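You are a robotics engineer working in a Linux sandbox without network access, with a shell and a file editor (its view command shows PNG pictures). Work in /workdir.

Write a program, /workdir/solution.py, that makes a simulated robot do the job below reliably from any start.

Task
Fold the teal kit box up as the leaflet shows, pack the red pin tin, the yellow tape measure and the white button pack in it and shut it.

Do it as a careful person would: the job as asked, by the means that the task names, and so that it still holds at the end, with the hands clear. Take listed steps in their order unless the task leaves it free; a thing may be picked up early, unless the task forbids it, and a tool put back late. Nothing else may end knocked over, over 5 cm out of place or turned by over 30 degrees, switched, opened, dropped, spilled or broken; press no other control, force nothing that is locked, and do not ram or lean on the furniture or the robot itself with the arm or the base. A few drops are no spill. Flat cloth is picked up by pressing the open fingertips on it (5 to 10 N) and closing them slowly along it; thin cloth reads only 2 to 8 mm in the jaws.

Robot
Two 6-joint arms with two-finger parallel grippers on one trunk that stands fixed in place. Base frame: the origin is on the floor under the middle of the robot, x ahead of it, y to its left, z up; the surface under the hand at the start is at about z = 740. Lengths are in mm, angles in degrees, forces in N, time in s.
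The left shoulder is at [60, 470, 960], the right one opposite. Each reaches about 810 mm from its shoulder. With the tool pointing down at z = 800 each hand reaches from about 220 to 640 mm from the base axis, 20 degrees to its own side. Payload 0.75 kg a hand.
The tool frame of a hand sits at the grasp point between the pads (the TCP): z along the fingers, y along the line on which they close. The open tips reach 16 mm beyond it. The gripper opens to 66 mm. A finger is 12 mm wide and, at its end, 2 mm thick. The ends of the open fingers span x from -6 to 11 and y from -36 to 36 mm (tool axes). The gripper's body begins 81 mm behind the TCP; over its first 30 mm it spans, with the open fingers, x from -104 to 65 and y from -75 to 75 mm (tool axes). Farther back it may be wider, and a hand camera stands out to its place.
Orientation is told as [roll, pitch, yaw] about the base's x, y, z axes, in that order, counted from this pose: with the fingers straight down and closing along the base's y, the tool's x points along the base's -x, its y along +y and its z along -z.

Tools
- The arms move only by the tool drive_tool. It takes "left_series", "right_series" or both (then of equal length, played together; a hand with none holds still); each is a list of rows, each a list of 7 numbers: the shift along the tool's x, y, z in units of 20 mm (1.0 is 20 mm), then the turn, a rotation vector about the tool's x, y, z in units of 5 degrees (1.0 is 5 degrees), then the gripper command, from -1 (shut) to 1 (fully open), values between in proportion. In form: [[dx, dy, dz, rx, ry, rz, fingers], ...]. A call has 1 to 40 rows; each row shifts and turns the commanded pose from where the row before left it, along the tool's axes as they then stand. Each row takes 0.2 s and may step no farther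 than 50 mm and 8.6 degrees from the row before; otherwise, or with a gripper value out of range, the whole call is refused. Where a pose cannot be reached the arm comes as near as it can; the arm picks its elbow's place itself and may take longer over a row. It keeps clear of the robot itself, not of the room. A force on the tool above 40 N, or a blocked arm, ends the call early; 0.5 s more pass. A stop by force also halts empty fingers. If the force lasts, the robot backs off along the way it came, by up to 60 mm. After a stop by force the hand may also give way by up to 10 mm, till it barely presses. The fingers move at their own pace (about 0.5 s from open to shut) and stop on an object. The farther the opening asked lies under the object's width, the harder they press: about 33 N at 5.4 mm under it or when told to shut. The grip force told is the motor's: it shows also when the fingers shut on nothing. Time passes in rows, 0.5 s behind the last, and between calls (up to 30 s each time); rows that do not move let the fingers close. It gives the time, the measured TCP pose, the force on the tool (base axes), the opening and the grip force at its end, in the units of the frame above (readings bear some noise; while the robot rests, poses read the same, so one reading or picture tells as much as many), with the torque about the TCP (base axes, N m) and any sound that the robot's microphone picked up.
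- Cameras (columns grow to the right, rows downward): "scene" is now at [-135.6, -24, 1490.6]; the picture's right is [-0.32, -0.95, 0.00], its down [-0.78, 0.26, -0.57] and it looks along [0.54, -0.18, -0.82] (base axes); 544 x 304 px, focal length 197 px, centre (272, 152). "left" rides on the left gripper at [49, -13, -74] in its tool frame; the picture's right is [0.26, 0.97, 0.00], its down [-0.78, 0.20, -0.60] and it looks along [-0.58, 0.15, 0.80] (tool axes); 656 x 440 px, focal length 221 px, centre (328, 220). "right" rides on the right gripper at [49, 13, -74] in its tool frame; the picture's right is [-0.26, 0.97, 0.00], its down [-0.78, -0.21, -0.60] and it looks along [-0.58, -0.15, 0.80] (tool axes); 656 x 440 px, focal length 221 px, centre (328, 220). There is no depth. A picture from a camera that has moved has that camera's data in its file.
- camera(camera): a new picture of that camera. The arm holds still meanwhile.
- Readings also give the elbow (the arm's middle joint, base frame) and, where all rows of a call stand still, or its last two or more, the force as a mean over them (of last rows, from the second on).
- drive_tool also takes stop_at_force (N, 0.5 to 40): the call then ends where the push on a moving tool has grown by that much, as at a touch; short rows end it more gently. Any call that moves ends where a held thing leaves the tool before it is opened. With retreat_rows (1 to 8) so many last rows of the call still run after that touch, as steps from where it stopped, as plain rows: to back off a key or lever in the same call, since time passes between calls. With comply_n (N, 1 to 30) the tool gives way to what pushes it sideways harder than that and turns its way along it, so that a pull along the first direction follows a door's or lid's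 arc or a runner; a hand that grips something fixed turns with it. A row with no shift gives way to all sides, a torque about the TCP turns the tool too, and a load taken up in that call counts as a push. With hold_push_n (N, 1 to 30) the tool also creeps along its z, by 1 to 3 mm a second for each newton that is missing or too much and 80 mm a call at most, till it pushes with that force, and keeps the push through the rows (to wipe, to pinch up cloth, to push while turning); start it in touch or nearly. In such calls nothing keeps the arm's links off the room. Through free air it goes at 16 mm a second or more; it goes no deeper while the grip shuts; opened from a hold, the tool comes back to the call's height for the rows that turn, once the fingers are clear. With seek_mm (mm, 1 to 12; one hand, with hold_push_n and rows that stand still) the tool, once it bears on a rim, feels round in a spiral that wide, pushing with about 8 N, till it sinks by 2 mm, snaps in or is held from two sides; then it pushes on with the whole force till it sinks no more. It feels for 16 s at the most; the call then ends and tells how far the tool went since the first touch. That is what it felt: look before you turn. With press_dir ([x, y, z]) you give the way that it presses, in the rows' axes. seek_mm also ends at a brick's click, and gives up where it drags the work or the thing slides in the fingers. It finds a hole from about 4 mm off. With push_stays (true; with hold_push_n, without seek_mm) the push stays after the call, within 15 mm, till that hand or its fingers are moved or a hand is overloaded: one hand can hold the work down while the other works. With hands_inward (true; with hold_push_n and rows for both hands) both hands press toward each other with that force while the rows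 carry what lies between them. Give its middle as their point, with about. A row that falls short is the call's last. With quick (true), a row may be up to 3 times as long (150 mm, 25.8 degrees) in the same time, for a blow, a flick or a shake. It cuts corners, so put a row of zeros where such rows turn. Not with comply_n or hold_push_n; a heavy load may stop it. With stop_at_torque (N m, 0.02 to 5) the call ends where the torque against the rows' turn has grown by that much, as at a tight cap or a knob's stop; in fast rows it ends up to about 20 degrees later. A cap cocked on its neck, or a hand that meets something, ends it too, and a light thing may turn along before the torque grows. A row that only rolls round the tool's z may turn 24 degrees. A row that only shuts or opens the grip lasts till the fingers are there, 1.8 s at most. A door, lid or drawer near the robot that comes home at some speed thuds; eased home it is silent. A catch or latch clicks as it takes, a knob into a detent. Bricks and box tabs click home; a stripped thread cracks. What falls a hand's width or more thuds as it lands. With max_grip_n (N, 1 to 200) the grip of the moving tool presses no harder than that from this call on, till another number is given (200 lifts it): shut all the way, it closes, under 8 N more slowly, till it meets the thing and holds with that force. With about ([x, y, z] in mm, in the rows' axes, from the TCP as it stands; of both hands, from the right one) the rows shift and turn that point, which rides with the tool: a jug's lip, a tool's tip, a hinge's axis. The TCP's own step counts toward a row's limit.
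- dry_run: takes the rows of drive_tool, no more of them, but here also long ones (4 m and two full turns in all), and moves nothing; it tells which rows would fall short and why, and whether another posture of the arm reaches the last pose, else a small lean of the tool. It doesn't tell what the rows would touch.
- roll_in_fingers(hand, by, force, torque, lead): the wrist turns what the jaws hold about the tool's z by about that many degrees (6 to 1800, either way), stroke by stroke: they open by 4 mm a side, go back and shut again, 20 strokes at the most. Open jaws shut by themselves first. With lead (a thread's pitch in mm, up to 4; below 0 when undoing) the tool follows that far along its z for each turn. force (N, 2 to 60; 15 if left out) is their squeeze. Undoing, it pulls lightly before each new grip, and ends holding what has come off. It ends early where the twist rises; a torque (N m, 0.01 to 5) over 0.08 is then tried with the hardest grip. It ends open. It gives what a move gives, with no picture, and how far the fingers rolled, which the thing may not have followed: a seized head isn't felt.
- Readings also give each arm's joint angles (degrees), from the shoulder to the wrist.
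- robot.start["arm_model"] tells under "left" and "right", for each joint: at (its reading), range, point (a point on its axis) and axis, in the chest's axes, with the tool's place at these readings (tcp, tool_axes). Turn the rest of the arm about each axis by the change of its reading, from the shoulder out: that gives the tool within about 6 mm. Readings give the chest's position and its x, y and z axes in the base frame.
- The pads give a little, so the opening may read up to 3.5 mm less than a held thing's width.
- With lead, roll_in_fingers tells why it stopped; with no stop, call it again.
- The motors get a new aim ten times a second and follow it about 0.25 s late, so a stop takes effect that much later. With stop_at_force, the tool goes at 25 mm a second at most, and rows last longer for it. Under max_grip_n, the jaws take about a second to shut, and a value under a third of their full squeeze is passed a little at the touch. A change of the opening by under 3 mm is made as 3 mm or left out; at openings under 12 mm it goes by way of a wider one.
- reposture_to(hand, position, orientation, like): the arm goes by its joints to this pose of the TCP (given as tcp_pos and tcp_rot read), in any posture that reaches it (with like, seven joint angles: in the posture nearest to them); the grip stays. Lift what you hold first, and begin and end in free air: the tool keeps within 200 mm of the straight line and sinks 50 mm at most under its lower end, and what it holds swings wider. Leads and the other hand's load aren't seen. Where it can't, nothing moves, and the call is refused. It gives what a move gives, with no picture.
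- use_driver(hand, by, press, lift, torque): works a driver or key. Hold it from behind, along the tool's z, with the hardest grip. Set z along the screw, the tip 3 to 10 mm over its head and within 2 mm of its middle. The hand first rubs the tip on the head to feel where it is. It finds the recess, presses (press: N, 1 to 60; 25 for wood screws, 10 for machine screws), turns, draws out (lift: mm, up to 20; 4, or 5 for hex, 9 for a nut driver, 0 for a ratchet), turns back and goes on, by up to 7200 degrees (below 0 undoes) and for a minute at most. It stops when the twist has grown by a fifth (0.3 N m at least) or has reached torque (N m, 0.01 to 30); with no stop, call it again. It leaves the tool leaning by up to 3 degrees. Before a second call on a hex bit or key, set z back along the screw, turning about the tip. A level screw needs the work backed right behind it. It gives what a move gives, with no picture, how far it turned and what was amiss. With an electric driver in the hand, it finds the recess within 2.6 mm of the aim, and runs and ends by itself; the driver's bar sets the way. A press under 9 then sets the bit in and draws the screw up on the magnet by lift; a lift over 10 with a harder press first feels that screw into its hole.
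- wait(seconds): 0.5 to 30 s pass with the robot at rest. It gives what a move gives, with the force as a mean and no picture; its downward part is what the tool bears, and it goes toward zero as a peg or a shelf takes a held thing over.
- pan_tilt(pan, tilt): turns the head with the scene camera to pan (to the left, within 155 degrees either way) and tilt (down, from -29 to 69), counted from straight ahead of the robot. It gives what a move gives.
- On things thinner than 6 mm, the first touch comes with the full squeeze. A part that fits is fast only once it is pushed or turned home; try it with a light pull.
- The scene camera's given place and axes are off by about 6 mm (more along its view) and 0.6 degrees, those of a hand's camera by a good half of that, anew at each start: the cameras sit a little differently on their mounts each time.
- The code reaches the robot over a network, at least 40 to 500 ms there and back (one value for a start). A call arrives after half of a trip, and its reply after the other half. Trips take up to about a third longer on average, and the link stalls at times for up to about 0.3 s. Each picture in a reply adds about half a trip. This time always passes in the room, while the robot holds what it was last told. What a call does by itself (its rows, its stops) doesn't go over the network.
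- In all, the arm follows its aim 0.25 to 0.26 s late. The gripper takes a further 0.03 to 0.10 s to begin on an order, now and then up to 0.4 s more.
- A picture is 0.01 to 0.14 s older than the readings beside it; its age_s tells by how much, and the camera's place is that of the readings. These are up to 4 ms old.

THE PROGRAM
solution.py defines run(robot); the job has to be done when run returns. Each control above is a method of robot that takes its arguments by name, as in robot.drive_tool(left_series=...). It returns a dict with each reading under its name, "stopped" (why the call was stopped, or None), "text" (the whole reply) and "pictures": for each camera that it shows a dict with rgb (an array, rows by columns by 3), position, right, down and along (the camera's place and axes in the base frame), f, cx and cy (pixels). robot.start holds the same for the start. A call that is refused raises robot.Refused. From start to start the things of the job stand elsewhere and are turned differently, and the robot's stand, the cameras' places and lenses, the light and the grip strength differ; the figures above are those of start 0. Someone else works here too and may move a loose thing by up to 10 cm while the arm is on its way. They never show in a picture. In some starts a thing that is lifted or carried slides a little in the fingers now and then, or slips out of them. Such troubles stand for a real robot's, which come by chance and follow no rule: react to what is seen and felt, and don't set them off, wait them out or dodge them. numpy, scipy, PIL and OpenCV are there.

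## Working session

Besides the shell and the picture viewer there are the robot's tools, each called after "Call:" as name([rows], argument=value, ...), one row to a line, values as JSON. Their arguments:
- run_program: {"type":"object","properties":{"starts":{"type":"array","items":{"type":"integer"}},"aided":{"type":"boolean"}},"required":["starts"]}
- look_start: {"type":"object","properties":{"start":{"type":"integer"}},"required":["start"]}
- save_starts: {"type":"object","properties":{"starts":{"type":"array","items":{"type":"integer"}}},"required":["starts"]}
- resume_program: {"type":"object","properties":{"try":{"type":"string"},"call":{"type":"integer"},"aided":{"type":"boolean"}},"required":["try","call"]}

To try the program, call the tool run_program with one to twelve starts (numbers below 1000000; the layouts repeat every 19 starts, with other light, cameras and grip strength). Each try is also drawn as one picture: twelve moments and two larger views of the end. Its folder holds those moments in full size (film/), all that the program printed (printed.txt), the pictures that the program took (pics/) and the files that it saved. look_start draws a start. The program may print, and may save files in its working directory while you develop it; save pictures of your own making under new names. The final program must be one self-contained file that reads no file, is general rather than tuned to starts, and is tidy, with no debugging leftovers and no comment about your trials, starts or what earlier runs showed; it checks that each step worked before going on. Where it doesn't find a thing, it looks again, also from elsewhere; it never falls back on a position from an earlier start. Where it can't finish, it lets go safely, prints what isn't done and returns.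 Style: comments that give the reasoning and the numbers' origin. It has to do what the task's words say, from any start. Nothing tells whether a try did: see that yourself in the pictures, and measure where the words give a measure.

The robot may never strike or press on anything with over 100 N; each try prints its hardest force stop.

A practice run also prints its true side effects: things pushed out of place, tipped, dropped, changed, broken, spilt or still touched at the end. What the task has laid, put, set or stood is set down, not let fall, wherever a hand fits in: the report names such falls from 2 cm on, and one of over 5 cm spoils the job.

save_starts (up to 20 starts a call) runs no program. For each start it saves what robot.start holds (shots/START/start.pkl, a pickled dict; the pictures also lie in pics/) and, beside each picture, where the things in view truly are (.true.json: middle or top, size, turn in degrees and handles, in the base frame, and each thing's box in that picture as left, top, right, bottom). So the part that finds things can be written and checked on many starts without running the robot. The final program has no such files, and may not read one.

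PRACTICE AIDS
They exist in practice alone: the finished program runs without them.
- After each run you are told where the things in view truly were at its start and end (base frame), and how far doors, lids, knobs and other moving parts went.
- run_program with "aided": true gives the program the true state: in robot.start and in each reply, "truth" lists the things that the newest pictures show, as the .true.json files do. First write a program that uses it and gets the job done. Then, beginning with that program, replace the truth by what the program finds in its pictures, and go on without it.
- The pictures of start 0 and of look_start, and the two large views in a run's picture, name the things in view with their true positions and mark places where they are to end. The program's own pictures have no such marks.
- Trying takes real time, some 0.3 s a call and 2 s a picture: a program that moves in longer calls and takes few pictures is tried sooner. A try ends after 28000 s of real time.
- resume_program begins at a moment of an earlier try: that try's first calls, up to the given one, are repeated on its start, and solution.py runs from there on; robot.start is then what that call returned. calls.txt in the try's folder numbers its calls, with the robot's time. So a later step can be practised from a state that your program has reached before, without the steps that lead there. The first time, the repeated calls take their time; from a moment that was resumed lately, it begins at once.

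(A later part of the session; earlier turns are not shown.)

```bash
cd /workdir/dev; for s in 58 67 49; do echo "=== $s"; ./sec 062_start$s '>crease_front' 210 170 | awk '/^Traceback/{exit} {print}' | grep -v " go [lr] " | grep -v "^ margin"; done
```

```text
=== 58
>crease_front
 340 get_under_front r [-1 -184 15] e[-1 -0.3 0.1] F[-2 -3 2] o36 g0 | 
 341 get_under_front l [89 3 25] e[-2.5 2.5 -4.4] F[-1 -1 2] o26 g0 | 
 342 get_under_front l [89 1 25] e[-2.7 1.3 -4.5] F[3 -2 0] o2 g13 | x=343 y=117 yaw=4 F=89.8
 343 get_under_front l [91 3 66] e[-0.7 3.2 -5.4] F[-1 -1 -4] o2 g14 | x=346 y=118 yaw=5 z=766 tilt=11 F=78.7
 344 get_under_front r [0 -157 14] e[-0.5 0.2 -0.5] F[-4 -5 3] o36 g0 | x=347 fr=-1
 345 get_under_front l [91 1 74] e[-0.7 1.5 -5.5] F[-1 1 -5] o28 g0 | x=346 y=116 yaw=4 z=744 tilt=2 to=1.2 fr=2.6 ba=1.4 F=84.1
 348 press l [-2 56 6] e[-1.6 -0.6 0] F[-3 2 22] o0 g15 | x=347 z=741 tilt=0 in=2 to=2.5 fr=5.7 ba=0
 349 crease_front r [0 -144 58] e[0 0 -1.3] F[0 -1 -6] o36 g1 | z=743 tilt=1 in=6.5 to=7.7 fr=22.9
 350 crease_front r [0 -113 92] e[-0.2 -0.5 -0.5] F[-4 -5 -1] o36 g1 | fr=50.7
 351 crease_front r [-3 -155 16] e[-2.7 2.3 2.2] F[1 2 3] o36 g0 | z=741 tilt=0 in=1.3 to=1.2 fr=20.6
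 352 let_go l [-2 57 49] e[-0.4 0.9 -2.4] F[3 -3 -5] o0 g16 | z=742 fr=19.4
 353 crease_front l [-4 -102 23] e[-3.6 3.4 -5.4] F[-3 6 4] o0 g16 | 
 354 crease_front l [-1 -105 25] e[-0.6 0.7 -2.8] F[0 0 -2] o0 g15 | 
 355 crease_front l [0 -105 26] e[-0.3 0.7 -2.1] F[-1 1 -5] o0 g15 | fr=18.4
 356 crease_front l [-1 -105 27] e[-0.5 0.1 -0.8] F[0 1 -5] o0 g15 | 
 357 crease_front l [0 -107 6] e[-0.4 -1.2 -0.4] F[1 -2 18] o0 g15 | y=118 tilt=1 in=5.9 to=6.7 fr=0.5
 358 crease_front r [-2 -147 36] e[-1.8 1.8 -0.6] F[-1 -3 -8] o36 g2 | in=13.3 to=26.4
 359 crease_front r [-2 -129 53] e[-1.9 0.3 0.6] F[-6 -8 -1] o37 g2 | y=119 to=57.9
 360 crease_front r [-37 -189 21] e[1.4 -2.4 1.7] F[2 0 1] o0 g24 | in=1.4 to=27.3
 361 crease_front r [-32 -141 39] e[4.1 1.7 7] F[0 -4 0] o0 g24 | in=9.9 to=63.2
 362 crease_front r [-34 -135 33] e[1.6 -3.5 -2.4] F[-3 -9 3] o0 g24 | to=69.6
 363 crease_front r [-37 -122 31] e[-1.2 -1.4 -3.1] F[-4 -8 3] o0 g24 | to=93
 364 crease_front r [-36 -112 28] e[-0.4 -1.7 -2.1] F[-4 -8 5] o0 g24 | to=112.5
 365 crease_front r [-37 -172 29] e[-1 3.1 2.6] F[4 4 -5] o0 g24 | in=1.4 to=56.8
 366 leave_front r [-1 -176 124] e[-0.9 -0.6 -0.9] F[0 0 -5] o66 g0 | 
 367 let_go l [-2 -104 75] e[-1.8 1.9 -1.1] F[3 -3 -3] o0 g16 | y=118 tilt=0 fr=8.4
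 -> 370 lr 0.87/519 [-0.6 -0.1 0.5] [-0.9 -1.8 -0.7] x=347 y=118 yaw=4 in=1.4 to=56.7 Nf=92.2 fr=8.4 N=82.5 Nb=95.8 F=84.1 Ff=89.9 Fb=93.3 
 -> 374 lr 0.88/634 [0.3 0.9 0.7] [-0.6 -1.4 -1] x=347 y=118 yaw=4 in=1.4 to=56.7 Nf=92.2 fr=8.4 N=82.5 Nb=95.8 F=84.1 Ff=89.9 Fb=93.3 
>roll_front 22
 378 press l [-3 57 6] e[-2.8 0.3 0] F[-3 0 21] o0 g15 | z=741
 379 roll_front r [-2 -146 78] e[-1.8 3.3 -0.5] F[0 1 3] o66 g0 | 
 380 roll_front r [0 -148 81] e[-0.1 1.3 1.7] F[5 5 -4] o66 g0 | 
 381 roll_front r [1 -109 35] e[1.4 -2.2 0.2] F[-6 -8 4] o66 g0 | fr=5.5
 382 roll_front r [2 -109 34] e[1.8 -2.3 -0.6] F[-6 -8 4] o66 g0 | 
 383 roll_front r [2 -108 33] e[1.8 -1.8 -2.4] F[2 -2 -1] o66 g0 | y=119 to=57.9 fr=3.1
 384 roll_front r [2 -108 33] e[1.6 -1.4 -1.6] F[6 2 -3] o66 g0 | 
 385 roll_front r [2 -108 35] e[1.8 -1.8 0.1] F[4 0 -3] o66 g0 | fr=5.2
 386 roll_front r [8 -102 30] e[8.3 -5.1 5.4] F[-7 -16 12] o66 g0 | x=349 y=125 yaw=6 to=63.2 fr=-0
 387 roll_front r [10 -94 40] e[9.8 -3.9 -0.7] F[1 -10 -1] o66 g0 | y=131 to=80.1 fr=8.6
 388 roll_front r [9 -83 60] e[9 -1.7 5.1] F[5 -2 1] o66 g1 | y=133 to=88.3 fr=30.8
 389 roll_front r [9 -75 68] e[8.8 -2.7 4.2] F[1 -10 10] o66 g0 | y=136 to=102.1 fr=40.2
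 390 roll_front r [10 -62 75] e[10.1 -0.2 6.6] F[-4 -16 14] o65 g0 | y=141 yaw=7 in=-0.1 to=110.2 Nf=103.2 fr=50.4 N=83.5 Ff=100.6
=== 67
>crease_front
 328 get_under_front r [3 -182 17] e[2.8 1.6 2.7] F[-4 -4 4] o36 g0 | 
 329 get_under_front r [3 -183 16] e[2.7 0.4 1.5] F[0 -1 1] o36 g0 | 
 330 get_under_front r [1 -182 15] e[1.3 0.9 0.5] F[0 1 1] o36 g0 | 
 331 get_under_front l [91 0 29] e[-1.3 0.1 0.2] F[2 -2 2] o29 g0 | 
 332 get_under_front l [90 2 27] e[-1.6 1.8 -2.3] F[-4 4 3] o2 g28 | x=347 y=118 F=89.5
 333 get_under_front l [91 1 67] e[-1.1 1.4 -4.8] F[1 1 -4] o2 g12 | x=350 z=764 tilt=10 F=79.4
 334 get_under_front r [0 -157 15] e[0 -0.2 0.6] F[-4 -5 3] o36 g0 | z=765 tilt=11
 335 get_under_front l [91 1 75] e[-1 1.1 -4.2] F[0 0 -4] o28 g0 | yaw=4 z=744 tilt=2 F=83.2 ba=1 fr=2.6
 337 press l [-2 56 7] e[-2.3 -0.9 0.3] F[-2 1 23] o0 g18 | z=741 tilt=0 ba=0 fr=5.4 to=2.4 in=1.9
 338 crease_front r [0 -145 57] e[-0.2 -0.4 -2.3] F[-1 -1 -6] o36 g0 | z=742 fr=23.1 to=7.3 in=6.2
 339 crease_front r [0 -113 92] e[-0.4 -0.6 -0.5] F[-4 -6 0] o36 g1 | fr=51.3
 340 crease_front r [1 -156 16] e[1.1 2.3 3.5] F[1 1 3] o36 g0 | z=741 fr=20.1 to=1.1 in=1.2
 341 let_go l [-1 56 52] e[1.4 0.7 0.9] F[3 -3 -5] o0 g17 | z=742
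 342 crease_front l [0 -104 27] e[-0.3 1.3 -1] F[-2 4 4] o0 g17 | fr=19
 343 crease_front l [0 -107 5] e[0.1 -2.1 -0.7] F[1 -2 22] o0 g17 | tilt=1 fr=0.5 to=6.9 in=6.1
 344 crease_front r [0 -148 36] e[-0.3 1.1 -0.9] F[-1 -2 -8] o36 g2 | to=25.2 in=13.3
 345 crease_front r [-1 -129 53] e[-0.8 -0.1 -0.1] F[-4 -8 -1] o36 g2 | to=57.1
 346 crease_front r [-34 -185 24] e[3.1 3.2 6.2] F[2 1 4] o0 g22 | to=26 in=1.4
 347 crease_front r [-31 -141 39] e[4.6 2.1 7.6] F[-2 -5 0] o0 g23 | to=63 in=10.4
 348 crease_front r [-35 -132 35] e[0.9 -0.5 0] F[-5 -8 4] o0 g23 | to=74.2
 349 crease_front r [-38 -120 33] e[-2.4 0.3 -1.7] F[-5 -9 3] o0 g22 | to=94.6
 350 crease_front r [-36 -111 29] e[0 -0.8 -1.1] F[-4 -6 5] o0 g23 | to=112.4
 351 crease_front r [-36 -171 29] e[-0.8 1.7 -0.1] F[4 3 -4] o0 g22 | to=55.4 in=1.4
 352 leave_front r [-2 -176 124] e[-1.8 -0.9 -0.6] F[0 -1 -4] o66 g0 | 
 353 let_go l [0 -108 76] e[0.4 -0.8 0.1] F[3 -5 -5] o0 g17 | tilt=0 fr=8.4
 -> 356 lr 0.72/438 [0.2 0.7 1] [0.3 -0.8 -1.5] x=350 y=118 yaw=4 F=83.2 Fb=91.6 Ff=87.6 fr=8.4 to=55.4 in=1.4 N=80.5 Nb=92.4 Nf=88.7 
 -> 360 lr 0.81/590 [0.3 -0.1 0.9] [0.1 -0.9 -0.3] x=350 y=118 yaw=4 F=83.2 Fb=91.6 Ff=87.6 fr=8.4 to=55.4 in=1.4 N=80.5 Nb=92.4 Nf=88.7 
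>roll_front 22
 362 press l [-4 56 6] e[-3.5 -1.1 -0.2] F[-3 1 23] o0 g17 | z=741
 363 roll_front r [1 -147 81] e[1.5 1.4 1.8] F[1 1 2] o66 g0 | 
 364 roll_front r [-1 -149 78] e[-0.8 -0.8 -0.9] F[-4 -2 3] o66 g0 | 
 365 roll_front r [1 -108 34] e[0.9 -1.5 -1.2] F[-4 -5 5] o66 g0 | 
 366 roll_front r [1 -106 33] e[0.5 0.3 -1.8] F[6 4 -4] o66 g0 | 
 367 roll_front r [2 -98 25] e[1.5 -1.4 0.5] F[-5 -5 3] o66 g0 | 
 368 roll_front r [2 -89 40] e[1.6 1.3 -0.3] F[0 -2 -5] o66 g0 | fr=28.9
 369 roll_front r [1 -82 52] e[0.7 -0.6 -3.2] F[6 4 -7] o66 g0 | z=742 tilt=1 fr=41.9
 370 roll_front r [1 -73 63] e[0.5 -0.2 -0.4] F[3 -1 -2] o66 g0 | z=743 ba=1.2 fr=64.2
 371 roll_front r [1 -67 64] e[1.2 -5.3 -3.7] F[-5 -8 2] o66 g0 | y=122 yaw=5 z=742 tilt=0 fr=72.6 to=51.8
 372 roll_front r [2 -64 64] e[1.7 2.7 9.5] F[-6 -13 10] o62 g15 | y=125 z=741 ba=0 to=54.5 in=0.2
 373 roll_front r [2 -62 57] e[1.9 -0.7 5.1] F[-8 -15 12] o60 g17 | y=126 fr=68.1 to=71.9 in=2.8
 374 roll_front r [3 -60 45] e[3 -2.6 -2.9] F[-5 -12 8] o56 g15 | Ff=91.4 fr=63.5 to=92 in=6.4 Nf=96.5
 375 roll_front r [4 -58 40] e[3.8 -1.8 -3.7] F[-2 -10 6] o55 g15 | F=88.1 Ff=100.1 fr=67.9 to=96.6 in=8.4 N=87.3 Nf=106
 376 roll_front r [1 -65 46] e[0.7 -5.4 -7.4] F[3 -2 1] o56 g19 | y=128 yaw=4 z=742 F=83.2 Ff=87.2 fr=54.2 to=90.3 in=6.9 Nf=88.8
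 377 roll_front r [0 -57 43] e[-0.1 -0.8 -3.3] F[-2 -8 0] o55 g16 | x=348 y=129 yaw=3 z=743 tilt=1 F=84.9 Ff=97.2 fr=62.5 to=95.7 Nf=91.1
 378 roll_front r [0 -57 35] e[-0.3 -1.9 -5.1] F[-1 -10 1] o54 g16 | z=742 F=88.8 Ff=108.4 fr=66.8 to=93.7 in=15 N=89.2 Nf=105.8
 379 roll_front r [-1 -60 28] e[-0.7 -3.1 -7.2] F[-4 -15 1] o52 g16 | x=347 y=128 yaw=2 z=741 tilt=0 Ff=115.6 fr=70.9 Nf=110.5
 380 roll_front r [0 -59 29] e[-0.3 0.9 2.8] F[6 10 4] o52 g16 | Ff=110.7 in=11.6 Nf=102.8
 381 roll_front r [0 -59 29] e[-0 3.5 11.2] F[5 6 9] o52 g16 | Ff=107.7 Nf=98.6
 382 roll_front r [0 -59 17] e[0.5 4.8 4.7] F[3 3 16] o50 g16 | y=129 fr=72.1
 383 roll_front r [0 -59 17] e[0.4 4.6 4.7] F[7 10 9] o50 g16 | Ff=105.6 Nf=97.2
 384 roll_front r [0 -60 17] e[0.3 3.9 4.6] F[8 11 10] o50 g16 | Ff=101.8 fr=70.5 Nf=94.2
 385 roll_front r [0 -60 17] e[0.5 3.6 4.7] F[8 12 12] o50 g16 | Ff=100.2 Nf=93
 386 roll_front r [0 -61 12] e[0.2 3 -1.2] F[-1 -4 16] o49 g14 | Ff=99 fr=69.3 in=14.8 Nf=91.4
 387 pinch_front r [-5 -71 11] e[-6.5 4.2 -11.5] F[8 16 0] o48 g26 | x=343 y=120 F=90 Ff=91.9 fr=67.8 to=91 in=18.3 Nf=88.4
 388 pinch_front r [-5 -72 11] e[0.1 -1 -0.6] F[0 -1 14] o48 g8 | to=89.4 in=20.6
 389 pinch_front r [-3 -81 8] e[2.1 -4 -3.4] F[5 11 1] o61 g1 | F=83.2 Ff=87.7 fr=55.5 to=85.9 in=11.4 N=86.5
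 390 pinch_front r [-1 -83 71] e[2.1 -2 -2.1] F[-1 -1 -2] o49 g0 | fr=39.5 to=57 in=7.8
 391 roll_front r [0 -176 126] e[-0 -1.2 0.5] F[4 5 -2] o66 g0 | 
 -> 393 r 0.76/402 [-0.8 6 1.2] x=343 y=120 yaw=2 F=83.2 Fb=91.3 Ff=87.7 fr=38.7 to=56.1 in=7.8 N=86.4 Nb=92.2 Nf=88.4 ERR fr 50/39 in 47/8 N 76/86 y 113/121 BAD
 394 leave_front r [-1 -174 126] e[-0.6 1.4 0.5] F[6 5 -2] o66 g0 | 
 395 let_go l [3 63 76] e[0.8 0.2 0.1] F[4 -2 -4] o0 g17 | z=742
 -> 398 lr 0.69/526 [-0.4 0.5 2.7] [0.2 -0.7 -0.6] x=343 y=120 yaw=2 F=83.2 Fb=91.3 Ff=87.7 fr=38.7 to=56.1 in=7.8 N=86.4 Nb=92.2 Nf=88.4 ERR fr 50/39 to 80/56 in 39/8 N 
>roll_front 22
 400 press l [1 55 8] e[1.3 -1.4 1.6] F[-2 1 23] o0 g17 | z=741
 401 roll_front r [0 -138 105] e[0.4 0.8 0.7] F[1 0 3] o66 g0 | 
 402 roll_front r [1 -95 63] e[0.7 -2.4 -1.8] F[-3 -6 4] o66 g0 | fr=41.4
 403 roll_front r [3 -92 65] e[2.9 0.2 0.9] F[-1 -2 2] o66 g0 | fr=45.4
 404 roll_front r [2 -92 65] e[2.5 0.3 0.8] F[2 2 -1] o66 g0 | 
 405 roll_front r [2 -92 65] e[1.6 0.1 0.8] F[4 1 -3] o66 g0 | 
 406 roll_front r [7 -87 59] e[7.1 -5.5 4.1] F[-8 -18 11] o66 g0 | x=345 y=127 yaw=4 fr=40.4
 407 roll_front r [10 -80 65] e[9.6 -3.1 5] F[-3 -15 12] o66 g0 | x=346 y=130 yaw=5 fr=47.8
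 408 roll_front r [9 -72 74] e[9.3 0.7 9.7] F[-1 -11 14] o65 g0 | fr=62.1
 409 roll_front r [9 -66 78] e[8.6 1.4 11] F[1 -10 17] o64 g0 | fr=71.2
 410 roll_front r [8 -59 80] e[8.2 2.2 12] F[0 -8 15] o64 g0 | fr=80
 412 roll_front r [7 -55 49] e[7.2 2 13.4] F[-3 -13 23] o54 g16 | y=131 F=89.1 Ff=91.5 fr=71.8 to=89.9 in=16 N=89.2
 413 roll_front r [7 -56 49] e[7.2 4.3 22.8] F[1 -2 27] o54 g16 | Ff=90.2 fr=70.7
 414 roll_front r [7 -56 49] e[7.4 6.2 31] F[3 4 35] o54 g17 | Ff=89 fr=69.7 to=91.3
 ! 415 ['stopped in row 1 (right hand): the force on the tool passed its limit at 47 N (the readings are from after the stop); the commanded pose is now the measured one'
 415 roll_front r [7 -57 49] e[0 0 0] F[-5 -11 1] o54 g16 | z=742
>back_off
 416 withdraw l [13 54 39] e[13 -10.4 20.6] F[3 -3 -6] o10 g0 | x=349 yaw=3 fr=68.4 in=15
 417 withdraw l [12 60 117] e[11.2 -4.9 22.2] F[0 -1 -3] o10 g0 | 
 418 withdraw r [-1 -57 60] e[-2.9 -0.5 -3.4] F[6 13 -3] o64 g0 | x=348 y=143 F=83.2 Ff=87.7 fr=42.2 to=56.1 in=6.8 N=86.4
 419 withdraw r [-1 -57 92] e[-3.1 -0.7 -2.7] F[0 1 -3] o64 g0 | 
 -> 422 lr 0.71/463 [0.3 -0.7 0.3] [1.3 0.8 -0.6] x=348 y=143 yaw=3 F=83.2 Fb=91 Ff=87.7 fr=42.2 to=56.1 in=6.8 N=86.4 Nb=92.1 Nf=88.2 
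>best_placing
<best_placing [342 120 5] cpu 1.9
>slide [342 120 5]
 -> 426 l 0.75/428 [-0.3 -1.2 1.2] x=348 y=143 yaw=3 F=83.2 Fb=91 Ff=87.7 fr=42.2 to=56.1 in=6.8 N=86.4 Nb=92.1 Nf=88.2 ERR fr 63/42 to 45/56 in -3/7 BAD
 427 tow l [89 -9 76] e[0.3 -8.8 12.8] F[0 -1 2] o46 g0 | 
 428 tow l [88 -4 66] e[-0.6 -3.9 3.1] F[0 0 3] o46 g0 | 
 429 tow l [88 -1 65] e[-0.8 -1 1.7] F[0 0 1] o46 g0 | 
 430 tow l [88 -3 32] e[-0.4 -2.7 2.5] F[1 -1 2] o46 g0 | 
 431 tow l [89 1 28] e[0.2 0.7 -1.1] F[3 -2 5] o2 g18 | z=741 F=89.2
 432 tow l [79 -20 34] e[1.5 0.5 0.9] F[-6 5 1] o2 g19 | x=340 y=120 yaw=4 z=745 tilt=2
 433 tow l [78 -21 33] e[0.6 -0.5 -0.4] F[4 -3 0] o2 g18 | x=339 y=118 z=744 tilt=1
 434 tow l [77 -20 62] e[-1 0.3 -2.7] F[-1 0 -4] o46 g0 | z=742 tilt=0 F=83.3
 435 tow l [78 -18 106] e[0.2 3 -2.6] F[0 0 -5] o46 g0 | 
 -> 437 l 0.78/406 [-0.3 -1.3 1.5] x=339 y=118 yaw=4 F=83.3 Fb=91 Ff=87.7 fr=41.7 to=56 in=6.8 N=86.2 Nb=92.1 Nf=88.2 ERR fr 61/42 in -7/7 BAD
 -> 442 lr 0.68/499 [0.3 -0.5 1.1] [-0.6 -0.5 -1.2] x=339 y=118 yaw=4 F=83.3 Fb=91 Ff=87.7 fr=41.7 to=56 in=6.8 N=86.2 Nb=92.1 Nf=88.2 ERR fr 60/42 in -10/7 BAD
>roll_front 22
 446 press l [-3 55 7] e[-2.6 -1.8 0.5] F[-2 0 20] o0 g15 | z=741
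 447 roll_front r [-1 -132 108] e[-1.2 4.1 0.7] F[0 1 3] o64 g0 | 
 448 roll_front r [-1 -135 106] e[-1.2 0.6 -1] F[5 6 -4] o64 g0 | 
 449 roll_front r [0 -88 72] e[-0.3 0.3 3.2] F[-7 -8 5] o64 g0 | fr=49.4 to=59.9
 450 roll_front r [0 -87 72] e[0.2 1.1 2.8] F[-5 -8 8] o63 g0 | to=68.7
 451 roll_front r [0 -87 72] e[0.1 1.4 2.6] F[-2 -4 9] o63 g0 | to=72.3
 452 roll_front r [0 -87 71] e[0.2 1.4 2.1] F[-2 -5 8] o63 g0 | yaw=5 fr=48.4 to=75.8
=== 49
>crease_front
 273 get_under_front r [3 -183 16] e[3.4 -0.2 1.9] F[-1 -4 3] o36 g0 | 
 274 get_under_front r [0 -183 14] e[-0.4 0 -0.4] F[-3 -4 2] o36 g0 | 
 275 get_under_front l [92 0 28] e[-1.8 -0.4 -1.2] F[-3 2 3] o28 g0 | 
 276 get_under_front l [91 2 24] e[-2.9 2.3 -4.8] F[-3 2 1] o2 g12 | x=406 y=77 F=89.5
 277 get_under_front l [94 2 67] e[-0.4 2.1 -4.1] F[3 -1 -4] o2 g12 | x=410 y=75 z=766 tilt=12 F=78.4
 278 get_under_front r [2 -157 15] e[1.6 -0 0.5] F[-2 -5 3] o36 g0 | z=767
 279 get_under_front l [93 1 75] e[-0.6 1.3 -3.7] F[-1 0 -4] o28 g0 | z=744 tilt=2 fr=2.6 ba=1 F=84.8
 282 press l [0 57 6] e[0.3 0.4 -0.2] F[-2 -1 26] o0 g22 | x=411 z=741 tilt=0 in=1.8 to=2.2 fr=5.2 ba=0
 283 crease_front r [0 -146 56] e[-0.2 -1.5 -2.9] F[1 -2 -4] o36 g1 | x=410 in=6.3 to=7.4 fr=22.9
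 284 crease_front r [-1 -113 92] e[-0.9 -0.6 -0.7] F[-2 -7 2] o36 g1 | fr=50.4
 285 crease_front r [0 -155 16] e[0.6 3.3 4.1] F[0 2 3] o36 g0 | in=1.2 to=1.1 fr=20.3
 286 let_go l [-2 57 49] e[-2.1 -0.2 -1.8] F[7 -2 -4] o0 g22 | z=742
 287 crease_front l [2 -104 26] e[2 1.7 -1.8] F[-6 4 3] o0 g22 | fr=19.3
 288 crease_front l [0 -105 27] e[-0.3 0.7 -1.2] F[8 -4 -3] o0 g22 | 
 289 crease_front l [2 -107 6] e[1.7 -1.8 0] F[2 -2 24] o0 g22 | y=76 yaw=-16 tilt=1 in=5.9 to=6.7 fr=0.6 ba=-1
 290 crease_front r [0 -148 36] e[0 1.3 -1.1] F[1 -3 -6] o36 g1 | in=13.2 to=24.7
 291 crease_front r [0 -130 52] e[0.1 -0.9 -0.7] F[-2 -8 -1] o36 g2 | to=54.1
 292 crease_front r [-34 -186 21] e[2.4 3.3 4.8] F[1 1 3] o0 g20 | in=1.4 to=25.4
 293 crease_front r [-32 -140 39] e[3.9 2.9 7.3] F[0 -7 0] o0 g21 | in=10.4 to=61.7
 294 crease_front r [-35 -132 34] e[1.1 -0.5 -0.6] F[-1 -9 4] o0 g21 | to=70.7
 295 crease_front r [-37 -121 33] e[-0.8 -1 -1.8] F[-3 -9 3] o0 g21 | to=89
 296 crease_front r [-37 -111 28] e[-0.7 -1.2 -2.6] F[-1 -8 6] o0 g21 | to=110.2
 297 crease_front r [-35 -171 29] e[-0.7 3.3 2.9] F[2 5 -4] o0 g21 | in=1.4 to=55
 298 leave_front r [-5 -177 122] e[-5 -2 -3.2] F[-1 0 -4] o66 g0 | 
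 299 let_go l [-2 -106 74] e[-3 0.2 -2.3] F[-1 0 -4] o0 g22 | y=74 tilt=0 fr=8.5 ba=-0
 -> 302 lr 0.87/566 [-0.5 1.1 -1.2] [-0.1 -1.5 -0.2] x=410 y=74 yaw=-16 in=1.4 N=80.7 to=55 Nf=92.7 Nb=94.4 fr=8.5 Ff=87.2 F=84.8 Fb=94.4 ERR in 3/1 
 -> 306 lr 0.90/708 [-0.4 0.9 -0.3] [0.1 -1.7 0.3] x=410 y=74 yaw=-16 in=1.4 N=80.7 to=55 Nf=92.7 Nb=94.4 fr=8.5 Ff=87.2 F=84.8 Fb=94.4 
>roll_front 22
 309 press l [1 58 7] e[0.7 1.7 1.1] F[2 -2 24] o0 g21 | z=741
 310 roll_front r [-1 -146 82] e[-0.6 2.6 3.1] F[0 1 2] o66 g0 | 
 311 roll_front r [0 -149 79] e[0.1 -0.2 -0.1] F[0 1 2] o66 g0 | 
 312 roll_front r [0 -109 33] e[0.1 -2.2 -1.5] F[-1 -5 4] o66 g0 | 
 313 roll_front r [-1 -108 34] e[-0.9 -1 -1.2] F[-1 -4 2] o66 g0 | yaw=-15
 314 roll_front r [0 -98 25] e[-0.3 -0.8 0.2] F[-2 -7 7] o66 g0 | 
 315 roll_front r [-1 -90 38] e[-0.6 0.4 -2.4] F[1 -3 -5] o66 g0 | fr=25.5
 316 roll_front r [-1 -82 51] e[-1.5 -0.2 -3.7] F[3 4 -8] o66 g0 | y=75 z=742 fr=41.6
 317 roll_front r [-1 -73 64] e[-1.4 0.1 0.4] F[1 0 -3] o66 g0 | z=743 tilt=1 fr=64.3 ba=1.2
 318 roll_front r [-1 -65 65] e[-1 -3.8 -2.9] F[-3 -13 4] o66 g1 | z=741 tilt=0 to=50.4 fr=78.8 ba=0
 319 roll_front r [-1 -61 65] e[-0.7 5.8 9.6] F[-5 -12 10] o66 g17 | in=0.3 fr=82.4 Ff=88.5
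 320 roll_front r [0 -62 56] e[-0.4 -0.3 4.4] F[-4 -15 13] o62 g15 | in=2.7 to=72.1 fr=75.3 Ff=87.4
 321 roll_front r [1 -64 41] e[0.7 -5.6 -7.1] F[-4 -16 8] o55 g16 | in=9.7 N=89.3 to=97.3 Nf=95.7 fr=66.5 Ff=89.4 F=90.1
 322 roll_front r [2 -61 35] e[1.9 -5.4 -8.2] F[-3 -15 5] o54 g14 | y=76 in=13 to=94.2 Nf=108 fr=70 Ff=104.1
 323 roll_front r [1 -65 42] e[1.2 -5.7 -11.1] F[1 -3 -2] o57 g19 | x=411 y=77 in=6.7 to=89 Nf=92.9 fr=60 Ff=86.6 F=84.8
 324 roll_front r [3 -61 43] e[3.1 -4.3 -3.5] F[-1 -11 0] o54 g15 | z=745 tilt=2 to=95.1 fr=64.9 ba=2.3 Ff=94.5 F=86.1
 325 roll_front r [5 -61 34] e[4.9 -5 -6] F[0 -13 2] o53 g15 | z=743 tilt=1 in=14.9 to=92.9 Nf=112.1 fr=70.3 Ff=110.3 F=89.5
 326 roll_front r [5 -61 29] e[5 -3.9 -6.7] F[1 -15 2] o52 g16 | z=741 tilt=0 in=13.7 N=91.9 to=91.8 Nf=93.8 fr=77.6 ba=0 Ff=114.8 F=91.3
 327 roll_front r [5 -61 29] e[5.2 -1.1 3] F[6 13 4] o52 g17 | Ff=112.1
 328 roll_front r [5 -62 29] e[5.5 0.4 11.1] F[6 9 9] o52 g16 | to=92.8 fr=74.9 Ff=102.2 F=90.3
 329 roll_front r [2 -65 10] e[2.1 -1.6 -3.1] F[3 1 12] o49 g16 | fr=73.5 Ff=96.3
 330 pinch_front r [0 -77 10] e[-7.3 10.3 2] F[4 23 0] o48 g27 | x=405 y=69 yaw=-14 in=19.2 to=90.2 Nf=92.8 fr=69.3 Ff=88.5
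 331 pinch_front r [0 -80 7] e[-0.5 -2.5 -2.4] F[1 -9 15] o48 g10 | in=15.8 to=92.5 fr=68.2
 332 pinch_front r [0 -86 8] e[-0.4 -2.8 -1.5] F[1 9 4] o61 g1 | in=10 to=86.6 fr=59.4 Ff=87.4 F=84.8
 333 pinch_front r [0 -90 68] e[0.3 -4.1 -4.8] F[-1 -2 -4] o50 g0 | in=6.4 to=55.7 fr=42.3
 334 roll_front r [-3 -176 125] e[-2.7 -0.8 -0.1] F[2 6 -2] o64 g0 | 
 -> 336 r 0.80/487 [1.1 -1.3 -2.7] x=405 y=69 yaw=-14 in=6.4 N=91.9 to=55.7 Nf=92.8 Nb=94.4 fr=42.3 Ff=87.4 F=84.8 Fb=94.4 ERR N 80/92 
 337 leave_front r [-2 -175 124] e[-1.7 -0.5 -0.7] F[3 6 -2] o64 g0 | 
 338 let_go l [-4 56 76] e[-3.9 -1.6 -1.7] F[5 -2 -5] o0 g22 | x=404 z=742
 -> 341 lr 0.82/646 [-2.1 1.3 1.6] [2.1 -0.5 -1.9] x=404 y=69 yaw=-14 in=6.4 N=91.9 to=55.7 Nf=92.8 Nb=94.4 fr=42.1 Ff=87.4 F=84.8 Fb=94.4 ERR in -3/6 N 86/92 
>roll_front 16
 343 press l [2 58 9] e[1.7 0.8 2.8] F[0 1 26] o0 g22 | z=741
 344 roll_front r [3 -139 103] e[3.2 -0.1 0.4] F[0 0 3] o64 g0 | 
 345 roll_front r [-1 -139 102] e[-1 -0.2 -1.1] F[0 0 0] o64 g0 | 
 346 roll_front r [1 -95 61] e[1 -1.1 -1.3] F[-1 -4 4] o64 g0 | 
 347 roll_front r [2 -87 59] e[2.4 -3.6 5.8] F[-8 -26 20] o64 g0 | x=406 y=71 fr=44
 348 roll_front r [3 -68 75] e[2.6 10.8 15.8] F[-2 -9 13] o65 g0 | y=72 fr=71.5
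 349 roll_front r [3 -69 75] e[2.5 4.3 12.2] F[0 -5 14] o65 g0 | 
 350 roll_front r [2 -65 77] e[2.5 2.8 11] F[-1 -7 14] o65 g0 | fr=77.7
 351 roll_front r [3 -58 79] e[2.6 3.7 11.3] F[-1 -6 13] o64 g0 | fr=86.8 Ff=89.5
 352 roll_front r [-1 -70 49] e[-1.4 -3.3 -6.2] F[-3 -6 4] o45 g0 | in=7.7 to=73.5 fr=71.2 Ff=87.4
 353 roll_front r [-3 -64 47] e[-3.1 -2.5 -4.9] F[-2 -7 4] o45 g0 | in=8.9 to=80.8 fr=75.6
 354 roll_front r [-3 -59 45] e[-2.6 -1.1 -2.8] F[-2 -7 5] o45 g0 | in=10.8 to=84.3 fr=82.4 Ff=97.4 F=87.1
 355 roll_front r [-2 -57 40] e[-1.9 -1.3 -3.1] F[-2 -8 7] o45 g1 | in=16.5 to=91.4 Ff=95.9 F=91.1
 356 roll_front r [-1 -59 49] e[-1.3 0.2 -3.9] F[2 6 -5] o49 g2 | in=9.7 to=73.8 fr=80.2 Ff=88.2 F=85.3
 357 roll_front r [1 -57 49] e[0.6 -0.4 1.8] F[-2 -9 3] o48 g0 | in=11.4 to=80.2 fr=83 Ff=91.4 F=86.5
 358 roll_front r [0 -57 40] e[0.4 -1 -0.2] F[-1 -9 7] o45 g0 | in=27.2 to=86.6 Ff=89.2 F=89.9
 359 roll_front r [0 -57 31] e[-0.1 -0.1 -4.4] F[-2 -11 5] o42 g0 | in=46.9 to=85 Nf=90 fr=86.3
 360 roll_front r [-5 -59 22] e[-4.6 1.5 -3.6] F[5 15 0] o36 g0 | to=97.2 fr=88.4
 361 roll_front r [-5 -60 18] e[-5.3 2.4 -0] F[3 14 1] o31 g1 | in=54.2
 362 roll_front r [-6 -62 12] e[-5.9 1.2 -0.4] F[2 10 1] o28 g1 | in=61.4
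 363 pinch_front r [-9 -69 11] e[2.5 2.4 8.2] F[4 13 1] o9 g28 | in=109.6 to=70.5 fr=90.3 F=88.7
 ! 364 ['heard: click, click']
 364 pinch_front r [-10 -69 10] e[-0.2 -0.1 -1.5] F[3 4 12] o9 g12 | y=71 in=100.8 to=79.7
 365 pinch_front r [-12 -76 4] e[-2.3 -1.6 -7.7] F[3 16 0] o22 g3 | in=98.3 to=82.1
 366 pinch_front r [-12 -81 60] e[-0.1 -5.1 -8.6] F[0 1 -3] o48 g0 | in=97
 367 roll_front r [-1 -176 124] e[-0.6 -0.5 -0.8] F[3 6 -3] o66 g0 | y=70
 -> 369 r 0.82/513 [-2.2 -1.6 -0.5] x=406 y=70 yaw=-14 in=97 N=91.5 to=82.1 Nf=89.6 Nb=94.4 fr=89.5 Ff=89.6 F=88.8 Fb=94.4 
 370 press_ridge r [0 -55 64] e[-0 -0.7 -1.5] F[-3 -5 3] o0 g17 | 
 371 press_ridge r [-3 -56 53] e[-2.8 -0.9 -2.2] F[-4 -8 12] o0 g16 | fr=90.5 Ff=90.9
 372 press_ridge r [-3 -56 53] e[-2.8 -1 -2.7] F[-1 0 14] o0 g16 | in=93.1 to=86.1
 373 press_ridge r [-3 -56 53] e[-3.1 -1.6 -2.9] F[1 5 16] o0 g16 | in=90.6 to=88.6 fr=89.4 Ff=89.6
 374 let_go r [-4 -56 75] e[-0.6 0.5 -2.9] F[3 5 -5] o0 g16 | 
 375 leave_front r [-2 -176 124] e[-1.6 -1.2 -0.6] F[-1 1 -4] o66 g0 | 
 376 let_go l [-1 57 79] e[-1.4 0.3 -0.3] F[6 -2 -5] o0 g22 | x=405 y=71
 -> 379 lr 0.81/686 [-0.7 0.5 0.3] [-1.1 -1.7 -0.2] x=405 y=71 yaw=-14 in=90.2 N=91.5 to=89 Nf=89.6 Nb=94.4 fr=89.4 Ff=89.6 F=89.1 Fb=94.4 
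CHECKPOINT 7 call 379 t 790.0 x=405 y=71 yaw=-14 in=90.2 N=91.5 to=89 Nf=89.6 Nb=94.4 fr=89.4 Ff=89.6 F=89.1 Fb=94.4
>best_placing
<best_placing [390 60 -5] cpu 1.3
>slide [390 60 -5]
 -> 383 l 0.77/491 [-1.2 -0.5 0.1] x=405 y=71 yaw=-14 in=90.2 N=91.5 to=89 Nf=89.6 Nb=94.4 fr=89.4 Ff=89.6 F=89.1 Fb=94.4 
 384 tow l [91 36 64] e[1.2 0.3 1] F[2 -1 2] o46 g0 | 
 385 tow l [91 35 29] e[1.2 -0.2 0.5] F[1 -1 2] o46 g0 | 
 386 tow l [88 36 27] e[-1.7 1.1 -1.7] F[3 -1 -1] o2 g28 | x=404 y=72 z=742
 387 tow l [72 34 30] e[0.1 1.8 -3.5] F[12 -6 -4] o2 g17 | x=391 y=60 yaw=-6 z=743 tilt=1
 388 tow l [72 32 32] e[-0.3 0.3 -0.7] F[10 -4 -3] o2 g17 | y=57 yaw=-5 z=744
 389 tow l [71 31 67] e[-0.9 -0.9 1.8] F[0 0 -4] o46 g0 | y=56 z=741 tilt=0
 390 tow l [71 32 110] e[-0.8 0.4 1.4] F[0 0 -4] o46 g0 | 
 -> 392 l 0.78/488 [-1.4 -0.5 0.1] x=391 y=56 yaw=-5 in=90.2 N=91.5 to=89 Nf=89.6 Nb=94.4 fr=89.4 Ff=89.6 F=89.2 Fb=94.3 
 -> 395 l 0.77/572 [-0.3 -0.4 -0] x=391 y=56 yaw=-5 in=90.2 N=91.5 to=89 Nf=89.6 Nb=94.4 fr=89.4 Ff=89.6 F=89.2 Fb=94.3 
>lift far wing left -205
 396 lift l [100 203 11] e[-0.5 -2.1 -0.1] F[2 -1 2] o63 g0 | 
 397 lift l [101 205 11] e[0.4 0.2 -0.4] F[9 -3 -2] o63 g0 | 
 398 lift l [101 206 3] e[0.6 0.6 1.5] F[-1 1 6] o63 g0 | 
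 399 set_astride l [101 206 3] e[0.9 0.6 1.5] F[-5 3 20] o62 g0 | 
 400 set_astride l [101 206 3] e[1 0.6 1.5] F[-6 4 27] o62 g0 | 
 401 catch_rim l [99 206 4] e[0.5 0.7 1.4] F[10 -2 17] o52 g14 | y=57 z=742 Fw=4
 402 lean_over l [93 206 15] e[-3.3 0.4 -0] F[9 -1 13] o42 g0 | x=390 y=56 yaw=-4
 403 lift l [95 205 4] e[-0.2 -0.1 1.3] F[-5 1 8] o42 g2 | x=388 yaw=-5 Fw=0.1
 404 lift l [97 205 21] e[1.7 -0.3 0.9] F[4 -1 -4] o66 g0 | yaw=-4 Fw=3.1
 405 lift l [98 206 81] e[-1.9 1.2 -0.7] F[0 0 -4] o66 g0 | 
 -> 407 l 0.76/572 [-0.3 -0.7 -0.7] x=388 y=56 yaw=-4 in=90.2 N=91.5 to=89 Nf=89.6 Nb=94.4 fr=89.4 Ff=89.6 F=89.2 Fw=3.1 Fb=94.3 ERR Fw -4/3 
>lift far wing left -205
 408 lift l [101 204 11] e[0.8 -1.5 -0.4] F[2 0 2] o63 g0 | 
 409 lift l [100 204 2] e[0.1 -0.8 1.2] F[1 -1 3] o63 g0 | 
```

```bash
cd /workdir/dev; ls -d ../runs/059*; for s in $(ls -d ../runs/059* | sed 's/.*start//' | head -4); do echo "=== $s"; ./sec 059_start$s '>roll_front' 32 150 | grep -v " go [lr] " | grep -v "^ margin"; done
```

```text
../runs/059_start38
../runs/059_start41
../runs/059_start43
../runs/059_start45
../runs/059_start46
../runs/059_start49
../runs/059_start51
../runs/059_start53
../runs/059_start56
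../runs/059_start58
../runs/059_start66
../runs/059_start67
=== 38
>roll_front 22
 495 press l [-2 55 6] e[-1.8 -1.9 -0] F[-3 0 22] o0 g4 | z=741
 496 roll_front r [1 -151 78] e[0.7 -0.6 -1.2] F[0 2 2] o66 g0 | 
 497 roll_front r [1 -110 34] e[0.7 -1.7 -1.4] F[-3 -5 4] o66 g0 | 
 498 roll_front r [0 -107 34] e[0.3 0.3 -1.1] F[-2 -4 3] o66 g0 | 
 499 roll_front r [0 -99 25] e[0.5 -1.1 0] F[-3 -6 4] o66 g0 | 
 500 roll_front r [1 -90 40] e[0.8 0.8 0.5] F[0 -2 -6] o66 g1 | fr=28.7
 501 roll_front r [1 -83 51] e[1.3 -0.9 -3.5] F[4 4 -7] o66 g0 | z=742 fr=41.9
 502 roll_front r [1 -74 62] e[1 -1.2 -1.3] F[3 -1 -3] o66 g1 | tilt=1 fr=63.6
 503 roll_front r [2 -65 65] e[1.6 -4 -3.5] F[0 -11 2] o66 g1 | y=121 z=741 tilt=0 fr=77.6 to=49.6
 ! 504 ['right hand out of reach, approached as far as the arm can: row 13 (row 13: joint 4 at its end (1 is at the shoulder); short by 8.0 mm and 2.0
 504 roll_front r [3 -58 80] e[0 0 0] F[1 -3 8] o48 g3 | x=323 y=122 fr=90.8 to=30.4 in=-5 Ff=95.5 Nf=93.9
>back_off
 505 withdraw l [-3 66 16] e[-1.4 1 -0.3] F[3 -2 -5] o10 g0 | 
 506 withdraw l [-3 67 94] e[-1.1 2.1 -1] F[0 1 -4] o10 g0 | 
 -> 509 lr 0.75/563 [2.9 -0.3 0.3] [0.3 0.2 -0.4] x=323 y=122 yaw=-3 fr=90.8 to=31 in=-5.6 Ff=95.5 Nf=93.9 F=84.7 N=83.2 Fb=92.1 Fw=0.7 Nb=93.4 ERR Ff
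>best_placing
<best_placing [318 120 -5] cpu 1.7
>slide [318 120 -5]
 -> 513 l 0.56/316 [0.9 -4.1 -0.3] x=326 y=151 yaw=-6 fr=51.5 to=42.2 in=-0.6 Ff=88.8 Nf=92.4 F=84.7 N=83.2 Fb=92 Fw=0.7 Nb=93.3 ERR fr 86/52 to 21/42
 HELP ['front', 'inner', 'y']
 -> 518 lr 0.71/489 [2.3 1 0.2] [3.2 5.2 3] x=326 y=151 yaw=-6 fr=51.5 to=42.2 in=-0.6 Ff=88.8 Nf=92.4 F=84.7 N=83.2 Fb=92 Fw=0.7 Nb=93.3 ERR fr 60/52
=== 41
=== 43
>roll_front 22
 356 press l [-1 54 6] e[-0.8 -2.6 -0] F[-1 0 21] o0 g26 | z=741
 357 roll_front r [-1 -144 83] e[-1.2 2.8 1.6] F[-1 -1 3] o66 g0 | 
 358 roll_front r [1 -146 82] e[0.7 1 1.4] F[-1 -1 0] o66 g0 | 
 359 roll_front r [3 -109 35] e[3 -5.1 -1.6] F[-7 -11 5] o66 g0 | fr=4.2 to=62.1
 360 roll_front r [4 -108 35] e[4.2 -4.3 -1.8] F[-7 -13 5] o66 g0 | x=387 y=105 to=64
 361 roll_front r [4 -107 36] e[4.4 -3.2 -0.8] F[-1 -8 1] o66 g0 | to=71.9
 362 roll_front r [4 -107 36] e[4.3 -2.9 -0.6] F[0 -6 -3] o66 g0 | 
 363 roll_front r [5 -107 36] e[4.6 -2.8 -0.6] F[6 -1 -2] o66 g0 | y=106
 364 roll_front r [10 -99 32] e[10.1 -4.3 5.2] F[-6 -16 10] o66 g0 | x=389 y=114 yaw=2 fr=-0 to=76.5
 365 roll_front r [9 -89 46] e[9 -0.7 2.6] F[7 -6 -1] o66 g0 | y=120 yaw=1 fr=13.4 to=85.4
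 366 roll_front r [7 -79 62] e[7.2 2.3 6] F[7 -2 -1] o66 g0 | x=388 y=124 fr=31.9 to=93.8
 367 roll_front r [7 -71 70] e[6.7 1.5 6.2] F[0 -12 12] o66 g0 | y=125 fr=43.2 to=107.1
 368 roll_front r [6 -56 80] e[6.1 5.5 12.2] F[0 -11 11] o65 g0 | y=126 in=-1.2 Nf=98.7 fr=63.2 to=102.2 Ff=103.2
 369 roll_front r [4 -60 73] e[3.5 6.9 17.9] F[5 -2 8] o46 g0 | Nf=92 to=94.5 Ff=88.5
 370 roll_front r [3 -51 71] e[3.2 10.4 19.1] F[-2 -10 15] o45 g0 | fr=69.1 to=95.5 Ff=95.9
 371 roll_front r [3 -49 66] e[3.4 8.7 18.3] F[-1 -10 16] o46 g0 | Nf=89.9 fr=66.7 to=96.8 Ff=93.4 F=84
 372 roll_front r [8 -55 57] e[7.5 1.2 13.5] F[-4 -15 21] o47 g2 | y=127 N=87.9 Nf=86 fr=54.6 to=106.8 Ff=86 F=87.9
 373 roll_front r [7 -55 69] e[7.5 5.1 16.2] F[4 1 5] o49 g0 | Nf=95 fr=60.9 Ff=95.1
 374 roll_front r [7 -53 61] e[7.3 3 14.5] F[-1 -12 17] o50 g0 | Nf=90 fr=56.6 Ff=90.3
 375 roll_front r [7 -70 28] e[6.8 -15 -13] F[1 -16 6] o46 g4 | x=387 y=131 N=91.5 in=2.4 Nf=87.8 fr=15.5 to=128 Ff=87.9 F=89.4
 376 roll_front r [2 -62 28] e[2.1 -4.7 -7.5] F[-2 -18 6] o43 g4 | y=132 yaw=0 Nf=99.1 fr=18.8 to=133.3 Ff=96.8 F=82.9
 377 roll_front r [1 -61 26] e[1.1 -1.1 -0] F[10 8 2] o38 g4 | y=133 N=90 in=3.9 Nf=105.8 fr=16.5 to=138.5 Ff=99.1
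 378 roll_front r [-1 -59 21] e[-1.3 3.2 3.2] F[9 6 2] o31 g2 | N=88.1 in=5 Nf=107.6 fr=10.4 to=149.6 Ff=102.7 F=81.5
 379 roll_front r [-5 -59 12] e[-5.1 4.6 -0.6] F[9 12 1] o28 g1 | in=7.9 Nf=101.3 fr=-0 to=157.9 Ff=99.2
 380 pinch_front r [-7 -55 24] e[-2.1 12.7 14.6] F[7 13 4] o9 g32 | N=86.2 in=4.1 Nf=92.8 to=152.1 Ff=92.6
 381 pinch_front r [-7 -52 18] e[-0.2 2.9 -6.1] F[7 6 5] o8 g10 | in=6.8 Nf=99.1 to=158.1 Ff=98.5
 382 pinch_front r [-9 -61 18] e[-1.8 0.8 -6.2] F[6 13 0] o20 g0 | in=5.5 Nf=94.5 to=152.2 Ff=93.7
 383 pinch_front r [-12 -54 85] e[-2.9 6.1 2.1] F[3 8 -3] o51 g0 | in=1.5 Nf=92 fr=18.1 to=93 Ff=88.5
 ! 384 ['right hand out of reach, approached as far as the arm can: row 5 (row 5: joint 4 at its end (1 is at the shoulder); short by 15.0 mm and 5.0 
 384 roll_front r [-10 -103 104] e[0 0 0] F[5 9 -2] o59 g0 | 
=== 45
```

```bash
cd /workdir/dev; diff <(sed -n '/^def on_flap/,/^class Tray/p' ../runs/059_start66/solution.py) <(sed -n '/^def on_flap/,/^class Tray/p' ../runs/062_start38/solution.py); diff <(sed -n '/def roll_front/,/def lock_front/p' ../runs/059_start66/solution.py) <(sed -n '/def roll_front/,/def lock_front/p' ../runs/062_start38/solution.py)
```

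```text
74c74,75
<     return pose.but(R=pose.R @ rot(Y, -lean))
---
>     # A lean to the side saves reach when the hand is steep; when it is flat, it would straighten the wrist.
>     return pose.but(R=pose.R @ rot(Y, -lean * np.interp(elevation, [50, 90], [0, 1])))
106c107
<         yield Way(lean, {'left': [hold.free(70), hold], 'right': [front_view(box), poses[1], poses[5], poses[-4], poses[-1]]},
---
>         yield Way(lean, {'left': [hold.free(70), hold], 'right': [front_view(box), poses[1], *poses[5:-3], poses[-1]]},
3a4
>         self.distrust(('far', 'near'), 6, 12)
5d5
<             body.heard = ''
8c8,9
<             self.expect({'front': 52, 'top': 55, 'inner': 40}, moved=12)
---
>             self.expect({'front': 48, 'inner': 15})
>             self.expect({'top': 59}, 6)
17,18c18,19
<         if self.pinch_front(poses[-1]):
<             self.expect({'front': 90, 'top': 76, 'inner': 103, 'far': 88, 'near': 88, 'far front ear': 90, 'near front ear': 90}, 12)
---
>         self.expect(STUCK if self.pinch_front(poses[-1]) else SPRUNG, 12)
>         self.tabs_home()
20c21
<         self.observe('right')
---
>         self.observe('right', outcomes=() if self.tabs_home() else (STUCK, SPRUNG))
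22a24,25
>         if not self.tabs_home():
>             self.distrust(FRONT, 12)
```

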